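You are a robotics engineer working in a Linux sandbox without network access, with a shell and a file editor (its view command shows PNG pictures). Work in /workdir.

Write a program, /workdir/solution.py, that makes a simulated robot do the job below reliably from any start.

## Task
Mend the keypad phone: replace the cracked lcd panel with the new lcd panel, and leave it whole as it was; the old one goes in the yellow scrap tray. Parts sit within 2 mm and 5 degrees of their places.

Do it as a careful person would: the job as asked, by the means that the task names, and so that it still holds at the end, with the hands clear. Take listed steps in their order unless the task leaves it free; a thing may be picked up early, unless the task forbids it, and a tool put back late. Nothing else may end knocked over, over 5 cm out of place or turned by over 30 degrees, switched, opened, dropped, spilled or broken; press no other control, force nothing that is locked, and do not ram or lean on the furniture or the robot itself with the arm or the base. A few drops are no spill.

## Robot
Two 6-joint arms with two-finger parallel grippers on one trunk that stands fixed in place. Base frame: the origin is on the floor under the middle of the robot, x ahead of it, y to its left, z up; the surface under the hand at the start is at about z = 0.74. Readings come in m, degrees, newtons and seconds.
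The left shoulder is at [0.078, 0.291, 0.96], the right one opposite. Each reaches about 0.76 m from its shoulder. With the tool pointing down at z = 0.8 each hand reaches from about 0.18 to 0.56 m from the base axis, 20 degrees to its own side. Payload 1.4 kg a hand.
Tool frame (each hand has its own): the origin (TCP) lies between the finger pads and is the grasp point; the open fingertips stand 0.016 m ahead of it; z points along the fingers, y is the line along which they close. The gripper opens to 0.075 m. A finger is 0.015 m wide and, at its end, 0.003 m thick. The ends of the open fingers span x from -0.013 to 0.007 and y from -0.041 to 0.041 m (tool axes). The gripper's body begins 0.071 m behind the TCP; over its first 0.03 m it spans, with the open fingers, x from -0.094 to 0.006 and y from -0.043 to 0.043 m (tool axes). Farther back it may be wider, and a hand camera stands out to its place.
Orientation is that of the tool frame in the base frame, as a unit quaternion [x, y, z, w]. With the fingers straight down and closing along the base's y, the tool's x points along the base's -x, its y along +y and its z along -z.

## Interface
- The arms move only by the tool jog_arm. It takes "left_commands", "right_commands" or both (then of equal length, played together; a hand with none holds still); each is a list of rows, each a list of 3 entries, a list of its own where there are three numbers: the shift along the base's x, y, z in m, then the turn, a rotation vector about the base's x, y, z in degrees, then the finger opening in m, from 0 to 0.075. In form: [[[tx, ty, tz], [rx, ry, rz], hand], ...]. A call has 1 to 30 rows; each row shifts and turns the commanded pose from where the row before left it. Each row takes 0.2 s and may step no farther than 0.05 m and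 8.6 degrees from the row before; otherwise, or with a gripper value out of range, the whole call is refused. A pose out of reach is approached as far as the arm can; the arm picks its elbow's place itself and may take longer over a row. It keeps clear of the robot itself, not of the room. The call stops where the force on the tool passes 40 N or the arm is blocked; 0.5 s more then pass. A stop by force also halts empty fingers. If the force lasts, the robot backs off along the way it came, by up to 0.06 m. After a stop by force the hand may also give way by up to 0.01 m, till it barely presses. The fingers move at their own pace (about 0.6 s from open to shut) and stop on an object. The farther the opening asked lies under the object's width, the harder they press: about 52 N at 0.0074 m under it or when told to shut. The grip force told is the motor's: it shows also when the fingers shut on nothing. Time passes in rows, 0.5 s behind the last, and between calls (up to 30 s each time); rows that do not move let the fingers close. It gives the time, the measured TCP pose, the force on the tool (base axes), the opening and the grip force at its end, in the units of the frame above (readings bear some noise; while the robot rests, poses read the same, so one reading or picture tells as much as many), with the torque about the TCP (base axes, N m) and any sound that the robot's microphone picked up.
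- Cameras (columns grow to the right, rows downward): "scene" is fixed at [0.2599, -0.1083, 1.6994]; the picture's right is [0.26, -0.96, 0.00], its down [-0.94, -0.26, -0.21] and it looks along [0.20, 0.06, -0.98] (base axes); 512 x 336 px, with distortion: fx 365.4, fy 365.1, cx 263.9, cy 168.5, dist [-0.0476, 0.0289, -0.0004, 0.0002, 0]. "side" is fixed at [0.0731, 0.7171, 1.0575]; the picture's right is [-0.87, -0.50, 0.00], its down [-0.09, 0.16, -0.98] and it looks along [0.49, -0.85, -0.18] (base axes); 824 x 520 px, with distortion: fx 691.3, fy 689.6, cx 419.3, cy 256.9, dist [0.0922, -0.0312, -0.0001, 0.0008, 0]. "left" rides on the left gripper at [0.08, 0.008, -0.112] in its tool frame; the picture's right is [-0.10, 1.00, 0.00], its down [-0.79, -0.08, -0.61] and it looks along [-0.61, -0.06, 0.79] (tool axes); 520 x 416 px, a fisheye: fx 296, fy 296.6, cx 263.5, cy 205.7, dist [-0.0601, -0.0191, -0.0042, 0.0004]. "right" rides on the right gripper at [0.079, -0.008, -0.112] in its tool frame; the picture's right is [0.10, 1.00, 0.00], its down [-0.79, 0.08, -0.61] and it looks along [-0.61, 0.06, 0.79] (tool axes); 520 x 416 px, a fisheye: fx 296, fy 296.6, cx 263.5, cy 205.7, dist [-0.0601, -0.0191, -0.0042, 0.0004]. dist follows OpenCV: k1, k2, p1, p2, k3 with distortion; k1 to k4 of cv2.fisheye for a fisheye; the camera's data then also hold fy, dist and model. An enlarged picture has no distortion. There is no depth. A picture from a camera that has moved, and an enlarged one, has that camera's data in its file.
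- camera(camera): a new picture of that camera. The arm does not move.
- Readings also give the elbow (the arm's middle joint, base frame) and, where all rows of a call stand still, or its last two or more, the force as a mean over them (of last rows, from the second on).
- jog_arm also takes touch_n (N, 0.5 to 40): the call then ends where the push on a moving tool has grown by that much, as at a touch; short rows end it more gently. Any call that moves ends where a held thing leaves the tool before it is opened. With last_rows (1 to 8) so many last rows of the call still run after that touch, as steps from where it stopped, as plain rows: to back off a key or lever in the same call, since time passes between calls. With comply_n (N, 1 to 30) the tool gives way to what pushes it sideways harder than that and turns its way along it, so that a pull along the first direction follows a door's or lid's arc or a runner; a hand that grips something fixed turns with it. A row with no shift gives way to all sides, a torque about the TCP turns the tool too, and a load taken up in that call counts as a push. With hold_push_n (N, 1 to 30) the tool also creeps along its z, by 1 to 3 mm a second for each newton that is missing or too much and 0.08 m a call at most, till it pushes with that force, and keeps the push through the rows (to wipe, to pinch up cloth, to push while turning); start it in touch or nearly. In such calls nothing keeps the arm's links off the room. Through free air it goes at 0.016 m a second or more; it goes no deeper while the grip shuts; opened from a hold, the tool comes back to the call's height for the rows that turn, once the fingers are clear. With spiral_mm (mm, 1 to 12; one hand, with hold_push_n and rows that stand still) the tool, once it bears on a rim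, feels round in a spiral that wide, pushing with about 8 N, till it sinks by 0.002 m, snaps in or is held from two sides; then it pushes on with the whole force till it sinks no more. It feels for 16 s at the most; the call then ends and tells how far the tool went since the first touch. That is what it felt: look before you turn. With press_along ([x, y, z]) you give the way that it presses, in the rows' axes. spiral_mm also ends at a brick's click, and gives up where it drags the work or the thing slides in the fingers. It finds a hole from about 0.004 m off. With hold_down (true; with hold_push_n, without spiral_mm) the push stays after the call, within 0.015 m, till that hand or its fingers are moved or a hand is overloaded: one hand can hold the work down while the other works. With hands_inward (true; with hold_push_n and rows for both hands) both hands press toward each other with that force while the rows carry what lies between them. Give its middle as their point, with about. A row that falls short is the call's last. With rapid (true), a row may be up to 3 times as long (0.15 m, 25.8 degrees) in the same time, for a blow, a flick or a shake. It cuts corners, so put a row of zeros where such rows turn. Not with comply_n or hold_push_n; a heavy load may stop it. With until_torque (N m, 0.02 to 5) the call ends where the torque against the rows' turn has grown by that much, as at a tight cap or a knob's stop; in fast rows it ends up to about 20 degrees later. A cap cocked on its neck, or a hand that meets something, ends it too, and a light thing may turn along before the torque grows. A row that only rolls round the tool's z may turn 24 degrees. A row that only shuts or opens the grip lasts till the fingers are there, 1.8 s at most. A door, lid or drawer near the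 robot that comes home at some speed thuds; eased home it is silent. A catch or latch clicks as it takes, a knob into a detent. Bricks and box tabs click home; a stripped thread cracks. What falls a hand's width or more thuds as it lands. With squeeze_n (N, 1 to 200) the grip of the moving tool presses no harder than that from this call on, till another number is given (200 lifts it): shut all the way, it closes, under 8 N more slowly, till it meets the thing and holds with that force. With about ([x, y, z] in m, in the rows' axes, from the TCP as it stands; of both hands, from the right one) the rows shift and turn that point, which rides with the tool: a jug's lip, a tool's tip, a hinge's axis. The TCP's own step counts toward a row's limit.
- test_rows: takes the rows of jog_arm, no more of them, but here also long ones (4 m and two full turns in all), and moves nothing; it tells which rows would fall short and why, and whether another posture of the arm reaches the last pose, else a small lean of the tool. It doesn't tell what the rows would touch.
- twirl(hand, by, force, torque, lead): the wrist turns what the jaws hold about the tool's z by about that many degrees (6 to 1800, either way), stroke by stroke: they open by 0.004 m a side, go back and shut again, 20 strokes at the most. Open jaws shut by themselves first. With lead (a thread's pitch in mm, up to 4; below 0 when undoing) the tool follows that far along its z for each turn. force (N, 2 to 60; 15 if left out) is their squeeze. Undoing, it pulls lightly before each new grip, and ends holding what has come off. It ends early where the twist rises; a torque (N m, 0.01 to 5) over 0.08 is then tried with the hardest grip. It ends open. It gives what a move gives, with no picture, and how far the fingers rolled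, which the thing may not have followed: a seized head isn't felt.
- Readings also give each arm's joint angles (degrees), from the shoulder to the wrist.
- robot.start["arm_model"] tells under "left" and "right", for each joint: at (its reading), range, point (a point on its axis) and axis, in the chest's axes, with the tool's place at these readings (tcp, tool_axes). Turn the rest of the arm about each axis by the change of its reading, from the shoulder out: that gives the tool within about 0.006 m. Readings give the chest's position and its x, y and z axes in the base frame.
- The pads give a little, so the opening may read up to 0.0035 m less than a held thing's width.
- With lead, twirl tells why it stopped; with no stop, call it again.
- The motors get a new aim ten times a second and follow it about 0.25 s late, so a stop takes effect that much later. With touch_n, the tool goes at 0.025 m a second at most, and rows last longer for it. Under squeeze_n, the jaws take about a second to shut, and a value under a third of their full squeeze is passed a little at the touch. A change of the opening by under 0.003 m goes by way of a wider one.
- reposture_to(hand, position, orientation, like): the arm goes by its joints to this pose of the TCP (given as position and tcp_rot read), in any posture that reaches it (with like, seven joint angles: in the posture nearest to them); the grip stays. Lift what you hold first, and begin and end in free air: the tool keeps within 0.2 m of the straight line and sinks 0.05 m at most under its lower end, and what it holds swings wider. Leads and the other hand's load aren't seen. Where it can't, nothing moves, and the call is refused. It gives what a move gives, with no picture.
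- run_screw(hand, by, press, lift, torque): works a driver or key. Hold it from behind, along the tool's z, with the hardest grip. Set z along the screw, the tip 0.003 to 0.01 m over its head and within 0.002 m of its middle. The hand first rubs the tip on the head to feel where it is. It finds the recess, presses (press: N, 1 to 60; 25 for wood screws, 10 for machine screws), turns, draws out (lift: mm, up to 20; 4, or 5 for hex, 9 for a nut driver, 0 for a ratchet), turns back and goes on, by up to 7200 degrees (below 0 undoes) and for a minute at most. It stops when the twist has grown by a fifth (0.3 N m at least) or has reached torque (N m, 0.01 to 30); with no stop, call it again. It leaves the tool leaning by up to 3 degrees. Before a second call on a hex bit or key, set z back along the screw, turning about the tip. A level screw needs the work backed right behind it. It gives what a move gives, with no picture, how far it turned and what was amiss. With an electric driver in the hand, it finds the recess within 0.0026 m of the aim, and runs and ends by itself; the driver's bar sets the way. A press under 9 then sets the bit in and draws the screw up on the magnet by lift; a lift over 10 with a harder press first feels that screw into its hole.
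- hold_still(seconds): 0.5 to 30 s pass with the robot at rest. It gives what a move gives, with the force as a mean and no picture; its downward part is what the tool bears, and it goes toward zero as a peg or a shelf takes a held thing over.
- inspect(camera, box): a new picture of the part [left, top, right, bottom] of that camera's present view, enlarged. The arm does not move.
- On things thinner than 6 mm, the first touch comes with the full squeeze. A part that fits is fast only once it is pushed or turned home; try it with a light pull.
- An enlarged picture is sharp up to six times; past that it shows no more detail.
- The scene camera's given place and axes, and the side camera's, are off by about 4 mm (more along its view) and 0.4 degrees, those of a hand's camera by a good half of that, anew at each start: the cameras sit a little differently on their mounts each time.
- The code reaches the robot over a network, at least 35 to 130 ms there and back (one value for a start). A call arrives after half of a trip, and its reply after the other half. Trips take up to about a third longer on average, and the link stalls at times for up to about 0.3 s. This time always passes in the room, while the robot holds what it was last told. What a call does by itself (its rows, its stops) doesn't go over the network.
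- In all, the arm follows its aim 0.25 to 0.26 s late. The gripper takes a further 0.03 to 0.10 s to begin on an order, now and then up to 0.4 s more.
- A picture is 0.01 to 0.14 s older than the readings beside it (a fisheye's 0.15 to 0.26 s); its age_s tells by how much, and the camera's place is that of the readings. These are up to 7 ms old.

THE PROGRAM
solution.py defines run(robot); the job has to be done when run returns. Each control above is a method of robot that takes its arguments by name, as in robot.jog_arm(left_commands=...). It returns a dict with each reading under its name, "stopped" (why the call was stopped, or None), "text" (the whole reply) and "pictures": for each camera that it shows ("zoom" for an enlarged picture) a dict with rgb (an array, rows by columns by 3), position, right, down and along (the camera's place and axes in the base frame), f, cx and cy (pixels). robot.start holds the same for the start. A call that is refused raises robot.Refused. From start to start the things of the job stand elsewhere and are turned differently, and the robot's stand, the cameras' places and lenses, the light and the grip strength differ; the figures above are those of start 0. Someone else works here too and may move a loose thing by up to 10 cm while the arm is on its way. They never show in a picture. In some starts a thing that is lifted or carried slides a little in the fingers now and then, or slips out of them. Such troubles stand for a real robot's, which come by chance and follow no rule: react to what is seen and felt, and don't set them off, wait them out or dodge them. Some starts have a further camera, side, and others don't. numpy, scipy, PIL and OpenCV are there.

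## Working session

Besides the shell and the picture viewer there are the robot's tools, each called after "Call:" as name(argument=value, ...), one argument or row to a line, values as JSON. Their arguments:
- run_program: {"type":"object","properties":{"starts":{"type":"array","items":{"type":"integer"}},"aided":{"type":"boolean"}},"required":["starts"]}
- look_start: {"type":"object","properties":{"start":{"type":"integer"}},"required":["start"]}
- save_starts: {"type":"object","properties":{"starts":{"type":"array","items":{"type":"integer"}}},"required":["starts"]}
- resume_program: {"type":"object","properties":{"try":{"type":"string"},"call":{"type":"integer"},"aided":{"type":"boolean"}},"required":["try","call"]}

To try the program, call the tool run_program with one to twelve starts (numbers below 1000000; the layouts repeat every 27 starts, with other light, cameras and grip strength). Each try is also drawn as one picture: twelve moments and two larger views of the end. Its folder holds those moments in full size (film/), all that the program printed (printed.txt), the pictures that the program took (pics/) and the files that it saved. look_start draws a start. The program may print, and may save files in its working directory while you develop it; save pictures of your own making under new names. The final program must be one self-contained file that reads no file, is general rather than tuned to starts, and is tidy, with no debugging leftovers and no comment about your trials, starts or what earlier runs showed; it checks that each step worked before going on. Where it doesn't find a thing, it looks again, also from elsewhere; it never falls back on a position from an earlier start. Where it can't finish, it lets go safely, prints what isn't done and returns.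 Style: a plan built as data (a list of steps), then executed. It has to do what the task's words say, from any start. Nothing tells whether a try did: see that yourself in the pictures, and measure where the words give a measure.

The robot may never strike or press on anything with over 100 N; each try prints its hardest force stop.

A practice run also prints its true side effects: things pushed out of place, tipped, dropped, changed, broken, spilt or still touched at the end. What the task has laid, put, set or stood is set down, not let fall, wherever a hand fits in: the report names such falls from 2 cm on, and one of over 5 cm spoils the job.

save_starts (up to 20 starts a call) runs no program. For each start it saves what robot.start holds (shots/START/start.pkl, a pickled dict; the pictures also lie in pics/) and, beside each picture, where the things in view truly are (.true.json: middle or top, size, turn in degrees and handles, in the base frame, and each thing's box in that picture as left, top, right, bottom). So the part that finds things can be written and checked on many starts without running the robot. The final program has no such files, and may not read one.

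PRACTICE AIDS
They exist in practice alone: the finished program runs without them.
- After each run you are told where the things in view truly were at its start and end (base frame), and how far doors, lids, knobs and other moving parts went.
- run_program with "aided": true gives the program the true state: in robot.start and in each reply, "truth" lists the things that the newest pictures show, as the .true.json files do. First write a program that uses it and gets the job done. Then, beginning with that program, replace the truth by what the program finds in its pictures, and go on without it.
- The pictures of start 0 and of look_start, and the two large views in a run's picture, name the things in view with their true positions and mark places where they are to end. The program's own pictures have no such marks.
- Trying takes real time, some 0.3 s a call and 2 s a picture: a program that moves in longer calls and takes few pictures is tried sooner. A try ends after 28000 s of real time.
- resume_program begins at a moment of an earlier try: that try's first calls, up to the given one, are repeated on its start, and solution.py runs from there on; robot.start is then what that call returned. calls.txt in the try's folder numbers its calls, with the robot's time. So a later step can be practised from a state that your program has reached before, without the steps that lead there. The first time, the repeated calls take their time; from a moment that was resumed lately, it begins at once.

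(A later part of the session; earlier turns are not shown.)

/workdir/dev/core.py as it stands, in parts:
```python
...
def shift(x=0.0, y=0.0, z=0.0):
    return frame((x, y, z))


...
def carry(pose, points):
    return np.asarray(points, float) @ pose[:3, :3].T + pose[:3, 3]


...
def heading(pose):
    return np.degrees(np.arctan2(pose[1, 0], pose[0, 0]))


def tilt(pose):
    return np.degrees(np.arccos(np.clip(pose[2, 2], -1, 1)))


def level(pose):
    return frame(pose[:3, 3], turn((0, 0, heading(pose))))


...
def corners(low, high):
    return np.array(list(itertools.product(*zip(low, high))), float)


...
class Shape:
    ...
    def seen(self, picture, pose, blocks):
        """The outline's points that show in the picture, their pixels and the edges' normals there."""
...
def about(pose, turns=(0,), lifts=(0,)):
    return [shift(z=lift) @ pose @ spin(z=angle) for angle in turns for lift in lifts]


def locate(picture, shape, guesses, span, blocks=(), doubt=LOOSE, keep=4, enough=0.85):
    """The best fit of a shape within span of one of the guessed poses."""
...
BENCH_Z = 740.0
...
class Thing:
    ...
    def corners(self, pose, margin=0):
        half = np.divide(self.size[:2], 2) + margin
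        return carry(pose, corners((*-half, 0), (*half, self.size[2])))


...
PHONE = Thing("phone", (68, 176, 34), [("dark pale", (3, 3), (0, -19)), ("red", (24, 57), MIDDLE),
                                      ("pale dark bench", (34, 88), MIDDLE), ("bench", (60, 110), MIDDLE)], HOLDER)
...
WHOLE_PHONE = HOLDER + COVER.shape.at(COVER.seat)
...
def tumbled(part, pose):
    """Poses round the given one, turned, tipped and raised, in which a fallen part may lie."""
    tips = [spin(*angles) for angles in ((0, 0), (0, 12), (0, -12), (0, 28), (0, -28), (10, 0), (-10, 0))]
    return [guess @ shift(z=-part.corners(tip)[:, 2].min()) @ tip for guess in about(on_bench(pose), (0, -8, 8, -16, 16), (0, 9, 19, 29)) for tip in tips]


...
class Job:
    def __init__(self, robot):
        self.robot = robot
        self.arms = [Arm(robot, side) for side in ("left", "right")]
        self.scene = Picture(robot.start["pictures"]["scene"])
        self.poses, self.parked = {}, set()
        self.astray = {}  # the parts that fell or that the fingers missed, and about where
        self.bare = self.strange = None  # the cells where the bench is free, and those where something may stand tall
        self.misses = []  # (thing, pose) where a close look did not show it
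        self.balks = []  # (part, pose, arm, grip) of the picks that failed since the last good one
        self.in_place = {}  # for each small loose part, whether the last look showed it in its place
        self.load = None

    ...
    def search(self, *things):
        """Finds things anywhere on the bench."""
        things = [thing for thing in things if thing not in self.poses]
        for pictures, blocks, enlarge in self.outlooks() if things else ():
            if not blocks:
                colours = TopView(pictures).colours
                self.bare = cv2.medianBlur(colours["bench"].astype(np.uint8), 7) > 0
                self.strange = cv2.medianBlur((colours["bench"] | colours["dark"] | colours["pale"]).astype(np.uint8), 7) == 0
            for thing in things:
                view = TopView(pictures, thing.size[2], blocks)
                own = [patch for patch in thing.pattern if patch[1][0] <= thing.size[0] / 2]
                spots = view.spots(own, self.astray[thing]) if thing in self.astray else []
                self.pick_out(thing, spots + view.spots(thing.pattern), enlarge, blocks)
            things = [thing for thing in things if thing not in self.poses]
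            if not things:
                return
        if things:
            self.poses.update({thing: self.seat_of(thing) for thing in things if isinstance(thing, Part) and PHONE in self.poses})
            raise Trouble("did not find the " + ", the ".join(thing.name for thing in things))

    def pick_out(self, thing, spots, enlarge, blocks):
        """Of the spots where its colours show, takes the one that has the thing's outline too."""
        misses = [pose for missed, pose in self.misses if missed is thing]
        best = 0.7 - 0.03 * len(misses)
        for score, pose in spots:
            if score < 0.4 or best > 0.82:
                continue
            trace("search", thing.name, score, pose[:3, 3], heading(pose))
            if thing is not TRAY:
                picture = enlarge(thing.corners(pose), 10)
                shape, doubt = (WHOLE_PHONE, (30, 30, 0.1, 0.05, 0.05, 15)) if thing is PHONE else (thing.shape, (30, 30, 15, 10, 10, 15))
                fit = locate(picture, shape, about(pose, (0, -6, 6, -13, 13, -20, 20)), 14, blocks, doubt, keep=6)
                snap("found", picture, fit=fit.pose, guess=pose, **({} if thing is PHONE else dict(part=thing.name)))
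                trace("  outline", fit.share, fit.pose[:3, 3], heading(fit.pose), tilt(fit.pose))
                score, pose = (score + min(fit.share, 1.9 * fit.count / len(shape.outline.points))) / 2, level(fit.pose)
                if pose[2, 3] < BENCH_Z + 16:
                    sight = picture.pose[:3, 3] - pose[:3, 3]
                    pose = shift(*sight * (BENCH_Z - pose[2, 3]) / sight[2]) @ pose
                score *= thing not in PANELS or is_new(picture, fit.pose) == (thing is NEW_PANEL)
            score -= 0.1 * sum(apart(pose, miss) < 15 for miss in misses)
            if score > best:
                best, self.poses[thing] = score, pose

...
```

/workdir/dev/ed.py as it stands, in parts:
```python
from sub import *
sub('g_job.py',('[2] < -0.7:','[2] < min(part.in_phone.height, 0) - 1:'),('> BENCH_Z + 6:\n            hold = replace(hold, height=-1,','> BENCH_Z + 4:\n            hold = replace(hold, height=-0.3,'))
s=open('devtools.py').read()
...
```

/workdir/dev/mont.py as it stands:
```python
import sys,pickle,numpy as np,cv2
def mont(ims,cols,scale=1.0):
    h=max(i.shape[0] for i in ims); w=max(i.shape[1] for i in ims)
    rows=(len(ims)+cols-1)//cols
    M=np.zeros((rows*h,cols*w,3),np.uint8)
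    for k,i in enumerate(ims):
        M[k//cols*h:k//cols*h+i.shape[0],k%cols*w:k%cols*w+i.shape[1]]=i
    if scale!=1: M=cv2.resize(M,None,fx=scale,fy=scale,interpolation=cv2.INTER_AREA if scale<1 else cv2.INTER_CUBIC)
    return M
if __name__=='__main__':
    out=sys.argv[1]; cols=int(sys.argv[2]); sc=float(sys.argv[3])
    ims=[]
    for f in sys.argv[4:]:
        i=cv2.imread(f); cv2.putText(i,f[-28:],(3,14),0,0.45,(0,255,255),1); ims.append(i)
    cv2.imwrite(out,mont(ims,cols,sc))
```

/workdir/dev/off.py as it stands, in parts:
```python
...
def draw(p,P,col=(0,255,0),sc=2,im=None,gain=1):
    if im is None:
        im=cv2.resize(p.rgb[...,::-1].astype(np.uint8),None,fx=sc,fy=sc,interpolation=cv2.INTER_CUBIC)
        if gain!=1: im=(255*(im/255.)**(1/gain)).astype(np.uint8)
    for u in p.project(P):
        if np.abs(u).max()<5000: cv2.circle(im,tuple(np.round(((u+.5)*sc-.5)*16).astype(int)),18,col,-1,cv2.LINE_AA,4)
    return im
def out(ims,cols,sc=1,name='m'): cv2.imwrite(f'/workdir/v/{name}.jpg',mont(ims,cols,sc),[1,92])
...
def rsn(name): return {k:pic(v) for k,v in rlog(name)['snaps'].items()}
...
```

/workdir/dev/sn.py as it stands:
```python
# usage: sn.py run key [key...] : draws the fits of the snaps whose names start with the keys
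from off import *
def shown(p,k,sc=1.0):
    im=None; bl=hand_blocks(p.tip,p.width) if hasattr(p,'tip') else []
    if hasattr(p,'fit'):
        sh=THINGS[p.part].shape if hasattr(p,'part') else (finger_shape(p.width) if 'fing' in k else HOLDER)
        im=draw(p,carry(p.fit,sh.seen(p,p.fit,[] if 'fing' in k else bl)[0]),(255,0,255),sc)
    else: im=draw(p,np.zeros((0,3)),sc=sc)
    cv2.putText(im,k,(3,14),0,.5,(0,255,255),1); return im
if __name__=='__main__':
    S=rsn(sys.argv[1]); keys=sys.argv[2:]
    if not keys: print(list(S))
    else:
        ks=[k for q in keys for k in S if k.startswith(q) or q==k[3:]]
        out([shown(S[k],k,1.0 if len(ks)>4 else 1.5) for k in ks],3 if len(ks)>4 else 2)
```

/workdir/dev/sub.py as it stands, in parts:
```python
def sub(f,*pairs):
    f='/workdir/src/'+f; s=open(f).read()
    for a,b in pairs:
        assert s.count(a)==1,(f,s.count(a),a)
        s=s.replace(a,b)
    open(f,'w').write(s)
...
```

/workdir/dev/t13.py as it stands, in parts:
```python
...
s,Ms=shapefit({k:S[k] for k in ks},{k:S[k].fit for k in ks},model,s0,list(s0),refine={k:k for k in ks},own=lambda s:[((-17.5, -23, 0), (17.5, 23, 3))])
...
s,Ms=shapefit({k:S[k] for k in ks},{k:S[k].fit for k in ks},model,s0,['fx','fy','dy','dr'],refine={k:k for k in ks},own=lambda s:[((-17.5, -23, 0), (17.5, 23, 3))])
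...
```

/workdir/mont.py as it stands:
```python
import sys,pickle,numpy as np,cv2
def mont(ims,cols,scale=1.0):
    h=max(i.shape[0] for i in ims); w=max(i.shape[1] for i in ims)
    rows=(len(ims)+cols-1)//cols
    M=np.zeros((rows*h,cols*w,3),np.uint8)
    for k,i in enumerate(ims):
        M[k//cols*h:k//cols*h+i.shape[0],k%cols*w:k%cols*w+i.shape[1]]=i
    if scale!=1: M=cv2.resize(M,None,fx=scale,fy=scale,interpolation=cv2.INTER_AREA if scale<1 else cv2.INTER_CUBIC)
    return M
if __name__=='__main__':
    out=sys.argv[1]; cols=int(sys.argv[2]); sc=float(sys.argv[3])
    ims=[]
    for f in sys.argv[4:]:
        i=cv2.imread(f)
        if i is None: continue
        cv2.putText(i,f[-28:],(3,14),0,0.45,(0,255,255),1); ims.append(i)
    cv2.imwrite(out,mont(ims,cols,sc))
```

```bash
cd /workdir/dev && python3 sn.py 076_start95 | cut -c1-600; python3 - <<'E'
from off import *
import sn
S=rsn('076_start95')
ks=[k for k in S if 'found' in k]
ims=[]
for k in (ks[0],ks[4],ks[7],ks[13]):
    p=S[k]; sh=WHOLE_PHONE
    ims.append(draw(p,carry(p.fit,sh.seen(p,p.fit,[])[0]),(255,0,255),1.2))
out(ims,2)
E
```

```text
['002fingers_left', '004fingers_right', '009found', '010found', '011found', '012found', '015found', '016found', '017found', '020found', '021found', '022found', '025found', '026found', '027found', '030found', '031found', '032found', '036found', '037found', '038found', '041found', '042found', '043found', '046found', '047found', '048found', '051found', '052found', '053found', '056fingers_left', '058fingers_right', '063found', '064found', '065found', '068found', '069found', '070found', '073found', '074found', '075found', '078found', '079found', '080found', '083found', '084found', '085found', '089f
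```

View /workdir/v/m.jpg

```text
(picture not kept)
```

```bash
cd /workdir && cat src/b_vision.py src/c_shapes.py
```

```text
# ---------------------------------------------------------------- pictures

class Picture:
    def __init__(self, data, pose=None):
        self.rgb = np.asarray(data["rgb"], np.float32)
        self.size = np.array(self.rgb.shape[1::-1])
        self.focal = np.array([data["f"], data.get("fy", data["f"])])
        self.centre = np.array([data["cx"], data["cy"]])
        self.lens, self.dist = data.get("model"), data.get("dist")
        axes = squared(np.array([data["right"], data["down"], data["along"]]).T)
        self.pose = frame(np.array(data["position"]) * 1000, axes) if pose is None else pose

    def pixels(self, seen):
        """Pixels of points given in the camera's frame."""
        flat = seen[:, :2] / np.maximum(seen[:, 2:], 1e-3)
        if self.lens == "fisheye":
            radius = np.hypot(seen[:, 0], seen[:, 1]) + 1e-9
            angle = np.arctan2(radius, seen[:, 2])
            bent = angle * np.polyval([*self.dist[::-1], 1], angle ** 2)
            flat = seen[:, :2] * (bent / radius)[:, None]
        elif self.lens:
            k1, k2, _, _, k3 = self.dist
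            flat = flat * np.polyval([k3, k2, k1, 1], np.minimum((flat ** 2).sum(1), 1.5))[:, None]
        return flat * self.focal + self.centre

    def project(self, points):
        return self.pixels(carry(inverse(self.pose), points))

    def holds(self, pixels, margin=3):
        return ((pixels > margin) & (pixels < self.size - 1 - margin)).all(1)

    def sample(self, pixels):
        pixels = pixels.astype(np.float32)
        return cv2.remap(self.rgb, pixels[..., 0], pixels[..., 1], cv2.INTER_LINEAR, borderMode=cv2.BORDER_REPLICATE)

    def box_round(self, points, margin, least=0):
        pixels = self.project(points)
        margin = max(margin, (least - np.ptp(pixels, axis=0).max()) / 2)
        low = np.clip(pixels.min(0) - margin, 0, self.size - 30)
        high = np.clip(pixels.max(0) + margin, low + 30, self.size)
        return [int(v) for v in (*low, *high)]


class Outline:
    """Points on a thing's edges, each with the edge's direction and its outward side."""

    def __init__(self, points, along, outward, slack):
        self.points, self.along, self.outward = (np.array(v, float) for v in (points, along, outward))
        self.slack = np.broadcast_to(slack, len(self.points))

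    def __add__(self, other):
        return Outline(*(np.concatenate([a, b]) for a, b in zip(vars(self).values(), vars(other).values())))

    def at(self, pose):
        axes = pose[:3, :3].T
        return Outline(carry(pose, self.points), self.along @ axes, self.outward @ axes, self.slack)


def flat_outline(points, outward, z, slack):
    outward = np.c_[np.array(outward, float), np.zeros(len(points))]
    return Outline(np.c_[np.array(points, float), np.full(len(points), z)], np.cross((0, 0, 1), outward), outward, slack)


def rectangle(xs, ys, z, radius=0.0, pitch=4.0, sides="nsew", slack=0.1):
    """The rim of a level face. slack tells how far the wall under it may face the camera."""
    points, outward = [], []
    inset = max(radius, 0.7)
    for side, normal, edge, span in (("s", (0, -1), ys[0], xs), ("n", (0, 1), ys[1], xs),
                                     ("w", (-1, 0), xs[0], ys), ("e", (1, 0), xs[1], ys)):
        if side in sides:
            count = max(2, round((span[1] - span[0] - 2 * inset) / pitch))
            for t in np.linspace(span[0] + inset, span[1] - inset, 2 * count + 1)[1::2]:
                points.append((t, edge) if side in "ns" else (edge, t))
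                outward.append(normal)
    for i, j in itertools.product((0, 1), repeat=2):
        if radius > 2 and "we"[i] in sides and "sn"[j] in sides:
            sign = np.array([2 * i - 1, 2 * j - 1])
            for angle in np.radians((15, 45, 75)):
                normal = sign * (np.cos(angle), np.sin(angle))
                points.append((xs[i], ys[j]) + radius * (normal - sign))
                outward.append(normal)
    return flat_outline(points, outward, z, slack)


def foot(xs, ys, z, radius=0.0, pitch=4.0):
    """The lower rim of upright walls, which shows only where they face the camera."""
    rim = rectangle(xs, ys, z, radius, pitch)
    return Outline(rim.points, rim.along, -rim.outward, -0.1)


def ellipse(x, y, z, a, b, count=12):
    angles = np.arange(count) * 2 * np.pi / count
    round_ = np.c_[np.cos(angles), np.sin(angles)]
    normals = round_ / (a, b)
    return flat_outline((x, y) + round_ * (a, b), normals / np.linalg.norm(normals, axis=1)[:, None], z, 1.0)


def circle(x, y, z, radius, count=12):
    return ellipse(x, y, z, radius, radius, count)


def screened(eye, points, blocks):
    """Which points lie behind one of the blocks (pose, low corner, high corner) as seen from eye."""
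    hidden = np.zeros(len(points), bool)
    for pose, low, high in blocks:
        start = carry(inverse(pose), points)
        way = carry(inverse(pose), eye) - start + 1e-9
        near, far = (low - start) / way, (high - start) / way
        enter, leave = np.minimum(near, far).max(1), np.maximum(near, far).min(1)
        hidden |= (enter < leave) & (enter > 0.002) & (enter < 1)
    return hidden


def find_edges(picture, pixels, normals, reach):
    """How far along each normal the likeliest colour edge lies, and how strong it is."""
    steps = np.arange(-reach - 2, reach + 2.01, 0.25)
    line = pixels[:, None] + normals[:, None] * steps[None, :, None]
    across = normals[:, None, ::-1] * (-1.5, 1.5)
    profile = sum(picture.sample(line + k * across) for k in (-1, 0, 1)) / 3
    slope = 4 * np.linalg.norm(gaussian_filter1d(profile, 2.5, axis=1, order=1), axis=2)
    peak = np.zeros(slope.shape, bool)
    peak[:, 8:-8] = (slope[:, 8:-8] >= slope[:, 7:-9]) & (slope[:, 8:-8] > slope[:, 9:-7])
    best = np.clip((peak * np.sqrt(slope) * np.exp(-0.5 * (steps / reach) ** 2)).argmax(1), 1, len(steps) - 2)
    rows = np.arange(len(pixels))
    before, at, after = (slope[rows, best + k] for k in (-1, 0, 1))
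    between = np.clip(0.5 * (before - after) / np.minimum(before - 2 * at + after, -1e-6), -1, 1)
    return steps[best] + 0.25 * between, at * peak[rows, best]


class Shape:
    """An outline and the boxes (low corner, high corner) of the same thing that can hide parts of it."""

    def __init__(self, outline, boxes=()):
        self.outline, self.boxes = outline, list(boxes)

    def __add__(self, other):
        return Shape(self.outline + other.outline, self.boxes + other.boxes)

    def behind(self, others):
        return Shape(self.outline, self.boxes + [box for other in others for box in other.boxes])

    def at(self, pose):
        """The shape after a shift."""
        return Shape(self.outline.at(pose), [carry(pose, box) for box in self.boxes])

    def blocks(self, pose):
        return [(pose, low, high) for low, high in self.boxes]

    def seen(self, picture, pose, blocks):
        """The outline's points that show in the picture, their pixels and the edges' normals there."""
        placed, eye = self.outline.at(pose), picture.pose[:3, 3]
        sight = eye - placed.points
        facing = (sight * placed.outward).sum(1) / np.linalg.norm(sight, axis=1)
        pixels = picture.project(placed.points)
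        shown = (facing < placed.slack) & picture.holds(pixels) & ~screened(eye, placed.points, [*blocks, *self.blocks(pose)])
        tangents = picture.project(placed.points + 0.05 * placed.along) - pixels
        normals = tangents[:, ::-1] * (1, -1) / (np.linalg.norm(tangents, axis=1)[:, None] + 1e-9)
        return self.outline.points[shown], pixels[shown], normals[shown]


@dataclass
class Fit:
    """A pose, and the share and count of outline points that lie on edges there."""
    pose: np.ndarray
    share: float = 0.0
    count: int = 0


LOOSE = (30, 30, 30, 15, 15, 15)


def track(picture, shape, pose, reaches=(12, 8, 5, 3, 2, 2), blocks=(), doubt=LOOSE, prior=None):
    """Fits a shape to the picture's edges, starting from pose. doubt is how far it may be from prior."""
    prior = pose if prior is None else prior
    view = inverse(picture.pose)
    firmness = 0.5 / np.array(doubt, float)
    for reach in reaches:
        points, pixels, normals = shape.seen(picture, pose, blocks)
        if len(points) < 8:
            return Fit(pose)
        offsets, strength = find_edges(picture, pixels, normals, reach)
        edges = pixels + normals * offsets[:, None]

        def misfit(trial):
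            return ((picture.pixels(carry(view @ trial, points)) - edges) * normals).sum(1)

        errors = misfit(pose)
        slopes = np.array([(misfit(pose @ nudged(0.01 * axis)) - errors) / 0.01 for axis in np.eye(6)]).T
        away = inverse(prior) @ pose
        away = np.r_[away[:3, 3], turn_of(away)]
        step = np.zeros(6)
        for scale in np.geomspace(reach, max(0.3, reach / 6), 6):
            weights = (strength > 3) / (1 + ((errors + slopes @ step) / scale) ** 2)
            normal = slopes.T @ (slopes * weights[:, None]) + np.diag(firmness ** 2)
            step = -np.linalg.solve(normal, slopes.T @ (weights * errors) + firmness ** 2 * away)
        pose = pose @ nudged(step)
    good = (np.abs(misfit(pose)) < 0.7) & (strength > 3)
    return Fit(pose, good.mean(), good.sum())


def edge_field(picture, blur):
    """For each pixel, the cosine and sine of twice the edge normal's angle, scaled by how clear the edge is."""
    image = cv2.GaussianBlur(picture.rgb, (0, 0), 1.0)
    gx, gy = (cv2.Sobel(image, -1, *order, scale=1 / 8) for order in ((1, 0), (0, 1)))
    xx, yy, xy = ((a * b).sum(2) for a, b in ((gx, gx), (gy, gy), (gx, gy)))
    return cv2.GaussianBlur(np.dstack([xx - yy, 2 * xy]) / (xx + yy + 25)[..., None], (0, 0), blur)


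def sweep(picture, shape, poses, span, blocks=(), keep=4):
    """The level shifts of the poses, up to span, that lay the outline best on the picture's edges."""
    scale = picture.focal[0] / np.linalg.norm(poses[0][:3, 3] - picture.pose[:3, 3])
    pitch = max(3 / scale, span / 20)
    field = edge_field(picture, 0.7 * pitch * scale)
    steps = np.arange(-round(span / pitch), round(span / pitch) + 1) * pitch
    shifts = np.array([(x, y, 0) for x in steps for y in steps])
    found = []
    for pose in poses:
        points, _, normals = shape.seen(picture, pose, blocks)
        if len(points) < 8:
            continue
        pixels = picture.project((carry(pose, points) + shifts[:, None]).reshape(-1, 3)).reshape(len(shifts), -1, 2)
        values = cv2.remap(field, *np.moveaxis(pixels.astype(np.float32), 2, 0), cv2.INTER_LINEAR)
        doubled = np.c_[normals[:, 0] ** 2 - normals[:, 1] ** 2, 2 * normals[:, 0] * normals[:, 1]]
        scores = (values * doubled).sum(2).mean(1).reshape(len(steps), -1).astype(np.float32)
        peaks = np.flatnonzero(scores >= cv2.dilate(scores, np.ones((3, 3))))
        found += [(scores.flat[peak], shift(*shifts[peak]) @ pose) for peak in peaks]
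    return [pose for _, pose in sorted(found, key=lambda item: -item[0])[:keep]]


def about(pose, turns=(0,), lifts=(0,)):
    return [shift(z=lift) @ pose @ spin(z=angle) for angle in turns for lift in lifts]


def locate(picture, shape, guesses, span, blocks=(), doubt=LOOSE, keep=4, enough=0.85):
    """The best fit of a shape within span of one of the guessed poses."""
    best = Fit(guesses[0])
    for guess, reaches in itertools.product(sweep(picture, shape, guesses, span, blocks, keep), ((5, 3), (12, 8, 5, 3))):
        fit = track(picture, shape, guess, reaches + (3, 2, 2), blocks, doubt)
        if fit.count > best.count:
            best = fit
        if best.share > enough:
            break
    return best


def refit(picture, shape, pose, blocks, doubt, span):
    """The fit of a shape that should be very near pose, but may have slid within span."""
    fit = max((track(picture, shape, pose, reaches + (3, 3, 2, 2), blocks, doubt) for reaches in ((5,), (12, 8, 5))), key=lambda each: each.share)
    if fit.share > 0.8:
        return fit
    wide = locate(picture, shape, about(pose, (0, -5, 5), (0, -3)), span, blocks, 4 * np.array(doubt), keep=6)
    return wide if wide.share > fit.share + 0.12 else fit


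# ---------------------------------------------------------------- shapes (mm)
# The holder's frame stands on the bench under the middle of the phone: x across it, y toward the keypad end.

HOLDER = Shape(rectangle((-33.55, 33.55), (-87.55, 87.55), 8, 5.8, 5, slack=0.5)
               + rectangle((-13, 13), (-70, -58), 25.9, pitch=2.5, sides="swe")
               + rectangle((-13, 13), (58, 70), 25.9, pitch=2.5, sides="nwe")
               + circle(-25, -78, 9.8, 4) + circle(25, -78, 9.8, 4) + circle(-25, 78, 9.8, 4) + circle(25, 78, 9.8, 4),
               [((-24.3, -57.3, 23), (24.3, 57.3, 26.5)), ((-12.8, -69.8, 9), (12.8, 69.8, 25.5)), ((-7, -88, 12), (7, -70, 28)),
                ((-33, -87, 0), (33, 87, 7.5))])
OPEN_FRONT = Shape(rectangle((-17.97, 17.97), (4.16, 46.16), 27.95, slack=0.2) + rectangle((-24, 24), (-57, 57), 26.4, 7.3, slack=0.05))

# A loose thing's frame lies in the middle of its underside.
COVER_SHAPE = Shape(rectangle((-24, 24), (-57, 57), 5.55, 7.3) + circle(0, -18.78, 5.55, 4.7, 16)
                    + rectangle((-7, 7), (-42.9, -32.65), 5.55, pitch=1.8, sides="ns", slack=1)
                    + rectangle((-17, 17), (-56.5, 0), 5.55, sides="s", slack=1), [((-24, -57, 0), (24, 57, 5.4))])
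BATTERY = rectangle((-17.05, 17.05), (-1.9, 46.2), 11, pitch=3, slack=1)
LOUDSPEAKER = ellipse(0, -38, 5.2, 8.05, 5.55, 20)
CAMERA_MODULE = circle(0, -19, 7, 3, 16) + rectangle((-4.2, 4.2), (-23.2, -14.8), 5.4, pitch=1.5, slack=0.3)
HOUSING_SHAPE = Shape(rectangle((-24, 24), (-57, 57), 7.2, 7.3) + rectangle((-21.7, 21.7), (-55, -7.4), 11.2, 5.2, sides="nwe")
                      + circle(0, -18.95, 11.2, 2.96) + BATTERY + rectangle((-18.7, 18.7), (46.3, 55.3), 10.1, pitch=3, sides="n"),
                      [((-23.8, -56.8, 0), (23.8, 56.8, 7)), ((-21.5, -54.8, 6), (21.5, -7.7, 10.9)), ((-16.8, -8, 6), (16.8, 54, 10))])
BOARD_SHAPE = Shape(rectangle((-21.2, 21.2), (-54.4, 54.4), 1, 4.5, slack=0.3)
                    + rectangle((-14.05, 11.9), (-4.7, 10.15), 2, pitch=2.5, slack=0.3)
                    + rectangle((-17.05, 16.8), (14.3, 44.1), 2, pitch=3, slack=0.3) + LOUDSPEAKER,
                    [((-21.2, -54.4, -0.2), (21.2, 54.4, 0.8)), ((-9.5, -45, 0), (9.5, -31, 4.9)), ((-3.8, -22.8, 0), (3.8, -15.2, 5.1))])
PANEL_SHAPE = Shape(rectangle((-17.52, 17.52), (-23, 23), 3.1, pitch=2.5) + foot((-17.5, 17.5), (-23, 23), 0, pitch=4)
                    + rectangle((-17.52, 17.52), (-23, 23), 3.1, pitch=4, sides="s", slack=1)
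                    + rectangle((-10, 10), (11, 23), 3.2, pitch=2, sides="swe", slack=1), [((-17.5, -23, 0), (17.5, 23, 3))])
GREEN_DOT = Shape(circle(0, -10.57, 3.2, 6, 28))
TRAY_SHAPE = Shape(rectangle((-45, 45), (-55, 55), 24, 10, 50) + rectangle((-45, 45), (-55, 55), 0, 10, 50),
                   [((-45, -55, 0), (45, 55, 4)), ((-45, -55, 0), (-38, 55, 24)), ((38, -55, 0), (45, 55, 24)),
                    ((-45, -55, 0), (45, -48, 24)), ((-45, 48, 0), (45, 55, 24))])

# A finger's outline as its hand's camera sees it: (tool x, distance outside the opening, tool z), from the tool's end.
FINGER_LINES = (((4.0, 0.18, 0), (-3.0, 0.18, 0), 4), ((-7.7, 0.18, -3.25), (-16.7, 0.15, -13.5), 8),
                ((6.35, 3.15, -3.15), (6.25, 7.2, -26), 10), ((6.4, 8.7, -30.9), (6.5, 12.9, -41.1), 8),
                ((6.1, 1.2, -0.2), (6.1, 2.0, -0.2), 3))
TCP_TO_TIP = shift(z=16)


def finger_shape(opening):
    points, along = [], []
    for side, (start, end, count) in itertools.product((-1, 1), FINGER_LINES):
        start, end = (np.array([x, side * (opening / 2 + out), z]) for x, out, z in (start, end))
        points += list(np.linspace(start, end, count))
        along += [(end - start) / np.linalg.norm(end - start)] * count
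    return Shape(Outline(points, along, np.zeros((len(points), 3)), 1.0))


def finger_hull(shut, opening):
    """Points on the fingers' skin while they close from opening to shut."""
    return np.array([(x, side * y, z) for z, back, thick in ((0, -3, 2), (-4, -8, 3), (-13, -17, 5), (-26, -27, 7), (-41, -42, 13))
                     for x in np.linspace(back, 6, 6) for y in np.linspace(shut / 2 + 3, opening / 2 + thick, 4) for side in (-1, 1)])


def hand_blocks(tip, opening):
    """Boxes round the fingers and the gripper's body."""
    blocks = [(tip, (-110, -60, -130), (9, 60, -72))]
    for side, (back, thick, low, high) in itertools.product(
            (-1, 1), ((-12, 5, -7, 1), (-21, 7, -17, -7), (-33, 10, -30, -17), (-55, 16, -45, -30), (-95, 26, -75, -45))):
        ys = sorted((side * (opening / 2 - 0.7), side * (opening / 2 + thick)))
        blocks.append((tip, (back, ys[0], low), (7.5, ys[1], high)))
    return blocks
```

```bash
cd /workdir && grep -n "" runs/076_start97/trace.txt | sed -n '40,85p' | cut -c1-190; cd dev; python3 sn.py 076_start97 | cut -c1-900
```

```text
40:  see rear housing 0.95 176 moved [ 0.00 -0.02 -0.11 -0.11  0.03 -0.01] at [528.82  46.08 765.98] tilt 0.31 seat [ 0.02  0.10 -1.02  0.26  0.18 -0.01]
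41:  grip 47.3 n 49 [-0.81 -0.03  0.41  0.09  1.14 -0.24]
42:  [call 50] None pop
43:  load rear housing 0.9 153 w 47.3 moved [-0.03  0.08  0.39 -0.17  0.23 -0.06] held [  0.02  -0.78   3.53 -12.69  -0.18  -0.21]
44:SET DOWN rear housing [376.00 128.00 740.00] n 51
45:  [call 52] stopped in row 10 (left hand): the held thing left the tool; the commanded pose is now the measured one None
46:TROUBLE take off the rear housing the left arm was stopped: stopped in row 10 (left hand): the held thing left the tool; the commanded pose is now the measured one n 52
47:search rear housing 0.85 [492.00  50.00 740.00] 0.0
48:  outline 0.97 [494.45  50.40 750.20] -1.29 42.37
49:  poor 0.4 [487.86  56.25 746.29]
50:  wide 0.61 80 [526.79  60.13 762.45]
51:  see rear housing 0.61 80 moved [30.52 13.16 22.45 -4.38  3.18 -0.15] at [526.79  60.13 762.45] tilt 5.41 seat 
52:TROUBLE take off the rear housing the rear housing is not where it was n 66
53:search rear housing 0.85 [492.00  48.00 740.00] 0.0
54:  outline 0.97 [494.46  50.32 750.00] -1.25 42.33
55:search rear housing 0.62 [494.00  88.00 740.00] 172.5
56:  outline 0.59 [496.30  94.15 743.27] 175.01 33.13
57:search rear housing 0.55 [508.00 194.00 740.00] -82.5
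58:  outline 0.47 [501.58 192.08 718.74] -89.95 17.72
59:search rear housing 0.73 [492.00  48.00 740.00] 0.0
60:  outline 0.97 [494.45  50.35 750.08] -1.26 42.34
61:search rear housing 0.62 [494.00  88.00 740.00] 172.5
62:  outline 0.61 [496.25  94.33 743.92] 174.88 33.21
63:search rear housing 0.57 [500.00 196.00 740.00] -90.0
64:  outline 0.39 [512.68 206.60 730.01] -108.65 1.91
65:  poor 0.4 [491.92  59.56 749.72]
66:  wide 0.59 78 [526.51  59.78 762.38]
67:  see rear housing 0.59 78 moved [30.27 12.83 22.38 -4.45  3.05 -0.14] at [526.51  59.78 762.38] tilt 5.39 seat 
68:TROUBLE take off the rear housing the rear housing is not where it was n 82
69:search rear housing 0.85 [492.00  48.00 740.00] 0.0
70:  outline 0.97 [494.46  50.32 749.98] -1.26 42.33
71:search rear housing 0.62 [494.00  88.00 740.00] 172.5
72:  outline 0.6 [495.59 101.36 749.09] 174.87 34.14
73:search rear housing 0.55 [508.00 194.00 740.00] -82.5
74:  outline 0.59 [493.37 201.45 755.76] -90.32 4.46
75:search rear housing 0.73 [492.00  48.00 740.00] 0.0
76:  outline 0.97 [494.43  50.39 750.20] -1.27 42.36
77:search rear housing 0.63 [494.00  88.00 740.00] 172.5
78:  outline 0.59 [496.08  94.66 745.05] 174.76 33.31
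79:search rear housing 0.57 [500.00 196.00 740.00] -90.0
80:  outline 0.58 [488.60 208.60 806.54] -94.05 15.67
81:  poor 0.42 [487.21  54.55 744.02]
82:  wide 0.63 83 [527.25  59.11 761.03]
83:  see rear housing 0.63 83 moved [31.01 12.15 21.03 -2.62  2.44  0.63] at [527.25  59.11 761.03] tilt 3.58 seat 
84:TROUBLE take off the rear housing the rear housing is not where it was n 98
85:search rear housing 0.85 [492.00  48.00 740.00] 0.0
['002fingers_left', '004fingers_right', '009found', '010found', '012phone', '015phone', '017phone', '017see', '021phone', '021see', '023phone', '023see', '027load', '030load', '039see', '041phone', '041see', '044phone', '044see', '047phone', '047see', '051load', '063found', '066wide', '066see', '074found', '075found', '076found', '077found', '078found', '079found', '082wide', '082see', '090found', '091found', '092found', '093found', '094found', '095found', '098wide', '098see', '106found', '107found', '108found', '109found', '110found', '111found', '114wide', '114see', '122found', '123found', '124found', '125found', '126found', '127found', '130wide', '130see', '138found', '139found', '140found', '141found', '142found', '143found', '146wide', '146see']
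```

```bash
cd /workdir && cat src/a_geom.py | sed -n 1,86p | grep -n "def " ; python3 - <<'E'
import sys; sys.path.insert(0,'dev')
from sub import *
sub('g_job.py',
("""                shape, doubt = (WHOLE_PHONE, (30, 30, 0.1, 0.05, 0.05, 15)) if thing is PHONE else (thing.shape, (30, 30, 15, 10, 10, 15))
                fit = locate(picture, shape, about(pose, (0, -6, 6, -13, 13, -20, 20)), 14, blocks, doubt, keep=6)
""","""                shape, tipped = (WHOLE_PHONE, 4 if blocks else 0.4) if thing is PHONE else (thing.shape, 10)
                fit = locate(picture, shape, about(pose, (0, -6, 6, -13, 13, -20, 20)), 14, blocks, (30, 30, 15, tipped, tipped, 15), keep=6)
"""),
("""                score, pose = (score + min(fit.share, 1.9 * fit.count / len(shape.outline.points))) / 2, level(fit.pose)
                if pose[2, 3] < BENCH_Z + 16:
                    sight = picture.pose[:3, 3] - pose[:3, 3]
                    pose = shift(*sight * (BENCH_Z - pose[2, 3]) / sight[2]) @ pose
""","""                score = (score + min(fit.share, 1.9 * fit.count / len(shape.outline.points))) / 2
                pose = fit.pose if tilt(fit.pose) > 20 and fit.share > 0.85 else level(fit.pose)
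                aloft, sight = thing.corners(pose)[:, 2].min() - BENCH_Z, picture.pose[:3, 3] - pose[:3, 3]
                if aloft < 16 or thing is PHONE:
                    pose = shift(*-sight * aloft / sight[2]) @ pose
"""),
("((0, 0), (0, 12), (0, -12), (0, 28), (0, -28), (10, 0), (-10, 0))","((0, 0), (0, 12), (0, -12), (0, 28), (0, -28), (0, 42), (0, -42), (10, 0), (-10, 0))"),
("""        if things:
            self.poses.update(""","""        if things:
            self.misses += [(thing, np.eye(4)) for thing in things]
            self.poses.update("""),
("# (thing, pose) where a close look did not show it","# (thing, pose) where a look did not show it; each makes the next search less choosy"),
)
E
./mk.sh dev/ehead.py dev/all.py; cat mk.sh; cat dev/core.py | head -20; ls dev
```

```text
15:def turn(vector):
20:def turn_of(matrix):
24:def frame(place=(0, 0, 0), axes=None):
32:def shift(x=0.0, y=0.0, z=0.0):
36:def spin(x=0.0, y=0.0, z=0.0):
40:def nudged(step):
44:def inverse(pose):
48:def carry(pose, points):
52:def gap(goal, pose):
57:def moved(pose, step):
61:def heading(pose):
65:def tilt(pose):
69:def level(pose):
73:def squared(axes):
78:def pointing(place, azimuth, lean):
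83:def corners(low, high):
#!/bin/bash
# dev build: core + dev tools + experiment
cd /workdir; cat src/[a-y]_*.py dev/devtools.py > dev/core.py; cat dev/core.py "$@" > solution.py; python3 -c "import ast;ast.parse(open('solution.py').read())"
import itertools
import time
from dataclasses import dataclass, replace

import cv2
import numpy as np
from scipy.ndimage import gaussian_filter1d
from scipy.spatial.transform import Rotation

cv2.setNumThreads(1)


# ---------------------------------------------------------------- geometry (mm, 4 x 4 poses)

def turn(vector):
    """Rotation matrix of a rotation vector in degrees."""
    return cv2.Rodrigues(np.radians(np.asarray(vector, float)))[0]


def turn_of(matrix):
__pycache__
all.py
bare.py
cams.py
core.py
devtools.py
e1.py
e10.py
e11.py
e12.py
e13.py
e14.py
e15.py
e16.py
e17.py
e18.py
e19.py
e2.py
e20.py
e21.py
e21t.py
e22.py
e23.py
e24.py
e25.py
e26.py
e27.py
e28.py
e3.py
e4.py
e5.py
e6.py
e7.py
e8.py
e9.py
ed.py
ehead.py
fit.py
fr.py
k.py
kin.py
kk.py
lab.py
lg.py
lint.py
mont.py
off.py
plot.py
r.sh
reach2.py
reach3.py
rec.sh
res.py
slides.py
sn.py
st.py
st.sh
sub.py
sum.sh
t1.py
t10.py
t11.py
t12.py
t13.py
t14.py
t15.py
t16.py
t17.py
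t18.py
t19.py
t2.py
t20.py
t21.py
t22.py
t23.py
t24.py
t25.py
t26.py
t27.py
t28.py
t29.py
t3.py
t30.py
t4.py
t5.py
t6.py
t7.py
t71.py
t72.py
t73.py
t8.py
t9.py
tq.py
tq2.py
trace.txt
```

```bash
cd /workdir/dev && cat > t74.py <<'E'
from off import *
from multiprocessing import Pool
import os
def one(r):
    try: S=rsn(r)
    except Exception as e: return ''
    o=[]
    ks=[k for k in S if 'found' in k and not hasattr(S[k],'part')]
    for k in ks[:1] if '95' not in r else ks[:14]:
        p=S[k]; hand=p.pose[2,3]<1300
        g=about(p.guess,(0,-6,6,-13,13,-20,20))
        a=locate(p,WHOLE_PHONE,g,14,(),(30,30,.1,.05,.05,15),keep=6); t=4 if hand else .4
        b=locate(p,WHOLE_PHONE,g,14,(),(30,30,15,t,t,15),keep=6)
        pose=level(b.pose); s=p.pose[:3,3]-pose[:3,3]; pose=shift(*-s*(pose[2,3]-740)/s[2])@pose
        o.append(f'{r} {k} {hand} old {a.share:.2f} {a.pose[:2,3].round(1)} {heading(a.pose):.2f} new {b.share:.2f} z {b.pose[2,3]:.1f} tilt {tilt(b.pose):.1f} {pose[:2,3].round(1)} {heading(pose):.2f}')
    return '\n'.join(o)
if __name__=='__main__':
    rs=sorted(os.path.basename(d) for q in ('068','070','076') for d in glob.glob(f'../runs/{q}_*'))
    with Pool(4) as P:
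        for t in P.map(one,rs): print(t)
E
nproc; time python3 t74.py
```

```text
2
068_start64 009found False old 0.73 [539.30  40.10] -0.05 new 0.94 z 743.1 tilt 0.5 [539.10  40.20] 0.05
068_start65 009found False old 0.93 [524.40  38.60] -0.03 new 0.92 z 738.6 tilt 0.2 [524.30  38.60] -0.02
068_start66 009found False old 0.94 [527.10 140.70] 0.01 new 0.95 z 737.8 tilt 0.1 [527.00 140.70] -0.01
068_start67 009found False old 0.92 [526.00 146.00] -0.05 new 0.95 z 738.0 tilt 0.3 [526.00 146.10] 0.03
068_start68 009found False old 0.92 [524.90  40.10] -0.42 new 0.92 z 739.9 tilt 0.1 [524.90  40.10] -0.40
068_start69 009found False old 0.86 [535.10 143.90] 0.27 new 0.94 z 745.8 tilt 0.4 [535.10 143.80] 0.14
068_start70 009found False old 0.65 [546.90  36.20] -0.45 new 0.91 z 747.0 tilt 0.6 [547.00  36.60] -0.19
068_start71 009found False old 0.91 [539.40  36.50] -0.37 new 0.95 z 744.2 tilt 0.4 [539.50  36.50] -0.42
068_start72 009found False old 0.56 [532.40  46.00] 0.11 new 0.93 z 746.0 tilt 0.6 [532.40  46.30] 0.35
068_start73 009found False old 0.76 [535.20  39.60] -0.29 new 0.93 z 735.3 tilt 0.5 [535.20  40.00] -0.17
068_start74 009found False old 0.64 [535.60  40.90] 0.05 new 0.87 z 745.5 tilt 0.2 [535.70  41.10] 0.13
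068_start75 009found False old 0.89 [532.90  88.80] -0.16 new 0.82 z 739.7 tilt 0.5 [532.90  88.80] -0.13
070_start76 009found False old 0.86 [522.40 141.20] -0.00 new 0.93 z 737.0 tilt 0.5 [522.30 141.40] 0.02
070_start77 009found False old 0.79 [525.00 139.20] -0.24 new 0.91 z 736.8 tilt 0.2 [525.00 139.40] -0.17
070_start78 009found False old 0.69 [530.50  36.10] -0.08 new 0.84 z 731.5 tilt 0.8 [530.20  36.80] -0.12
070_start79 009found False old 0.92 [530.00  46.50] 0.05 new 0.95 z 741.1 tilt 0.6 [530.00  46.60] 0.18
070_start80 009found False old 0.53 [529.00  52.00] -0.18 new 0.94 z 746.3 tilt 0.6 [528.90  51.70] -0.10
070_start81 009found False old 0.54 [527.70  90.50] 0.15 new 0.85 z 747.2 tilt 0.2 [527.50  90.20] 0.06
070_start82 009found False old 0.92 [527.10  39.30] -0.46 new 0.94 z 737.6 tilt 0.2 [527.10  39.40] -0.42
070_start83 009found False old 0.75 [526.50 142.00] 0.00 new 0.91 z 744.0 tilt 0.2 [526.50 142.10] 0.14
070_start84 009found False old 0.75 [530.70  97.80] 0.28 new 0.89 z 743.1 tilt 0.4 [530.80  97.90] 0.42
070_start85 009found False old 0.78 [527.30  98.70] 0.19 new 0.88 z 733.0 tilt 0.3 [527.20  99.10] 0.20
070_start86 009found False old 0.96 [532.80 145.30] -0.41 new 0.95 z 738.8 tilt 0.2 [532.90 145.40] -0.38
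070_start87 009found False old 0.90 [530.90 137.90] 0.18 new 0.90 z 739.7 tilt 0.1 [530.80 137.80] 0.16
076_start88 009found False old 0.77 [529.70  43.40] -0.10 new 0.92 z 735.0 tilt 0.6 [529.80  43.70] 0.04
076_start89 009found False old 0.47 [536.20  45.60] -0.33 new 0.89 z 750.9 tilt 0.2 [536.00  44.80] -0.40
076_start90 009found False old 0.72 [531.60  39.50] -0.21 new 0.85 z 735.2 tilt 0.4 [531.80  39.70] -0.15
076_start91 009found False old 0.91 [535.10  42.20] -0.09 new 0.89 z 740.6 tilt 0.3 [535.20  42.20] -0.01
076_start92 009found False old 0.82 [523.20  50.50] 0.35 new 0.92 z 741.6 tilt 0.5 [523.10  50.50] 0.43
076_start93 009found False old 0.94 [533.10 143.50] 0.02 new 0.94 z 738.1 tilt 0.3 [533.20 143.50] 0.00
076_start94 009found False old 0.95 [529.90 147.60] 0.02 new 0.96 z 741.3 tilt 0.6 [530.00 147.70] 0.07
076_start95 009found False old 0.46 [534.30  30.40] -0.05 new 0.93 z 747.8 tilt 0.3 [534.20  30.70] -0.06
076_start95 010found False old 0.24 [722.90 -81.60] 177.96 new 0.28 z 737.7 tilt 0.1 [722.50 -81.40] 177.21
076_start95 011found False old 0.10 [448.80 -79.60] -150.30 new 0.11 z 722.1 tilt 0.1 [442.50 -69.10] -152.55
076_start95 015found True old 0.42 [527.00  46.50] -2.10 new 0.71 z 736.9 tilt 2.0 [526.90  48.70] -0.91
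076_start95 016found True old 0.04 [338.00 113.60] 114.63 new 0.07 z 737.3 tilt 9.3 [342.20 111.10] 117.04
076_start95 017found True old 0.06 [ 268.20 -140.10] 135.50 new 0.09 z 743.1 tilt 8.4 [ 280.40 -138.30] 139.91
076_start95 020found True old 0.39 [533.60  43.50] 176.91 new 0.40 z 744.8 tilt 2.4 [529.80  44.30] 177.37
076_start95 021found True old 0.15 [ 378.80 -127.40] 33.97 new 0.13 z 747.1 tilt 4.9 [ 371.30 -123.90] 34.05
076_start95 022found True old 0.03 [256.20 157.40] 148.28 new 0.03 z 753.7 tilt 5.7 [289.30 127.80] 174.14
076_start95 025found True old 0.24 [457.40 143.80] 89.19 new 0.26 z 728.5 tilt 3.7 [455.10 145.00] 87.53
076_start95 026found True old 0.03 [219.60 318.90] 171.56 new 0.08 z 739.4 tilt 6.0 [211.70 318.80] 164.58
076_start95 027found True old 0.05 [257.80 262.90] 15.95 new 0.06 z 735.8 tilt 4.9 [261.90 268.60] 13.10
076_start95 030found True old 0.59 [511.50  53.80] -2.97 new 0.86 z 729.2 tilt 1.9 [514.40  58.80] -1.27
076_start95 031found True old 0.42 [514.10 104.10] 176.38 new 0.45 z 733.4 tilt 6.7 [513.50  91.20] 176.03
076_start96 009found False old 0.93 [536.30 138.80] -0.02 new 0.94 z 741.1 tilt 0.4 [536.40 138.90] 0.05
076_start97 009found False old 0.92 [528.80  46.00] 0.26 new 0.96 z 741.5 tilt 0.6 [528.80  46.10] 0.37
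076_start98 009found False old 0.91 [534.00  45.90] 0.31 new 0.93 z 739.0 tilt 0.4 [534.00  46.00] 0.38
076_start99 009found False old 0.86 [535.10  35.50] 0.18 new 0.91 z 737.3 tilt 0.4 [535.20  35.50] 0.12
real	0m25.977s
user	0m30.709s
sys	0m6.259s
```

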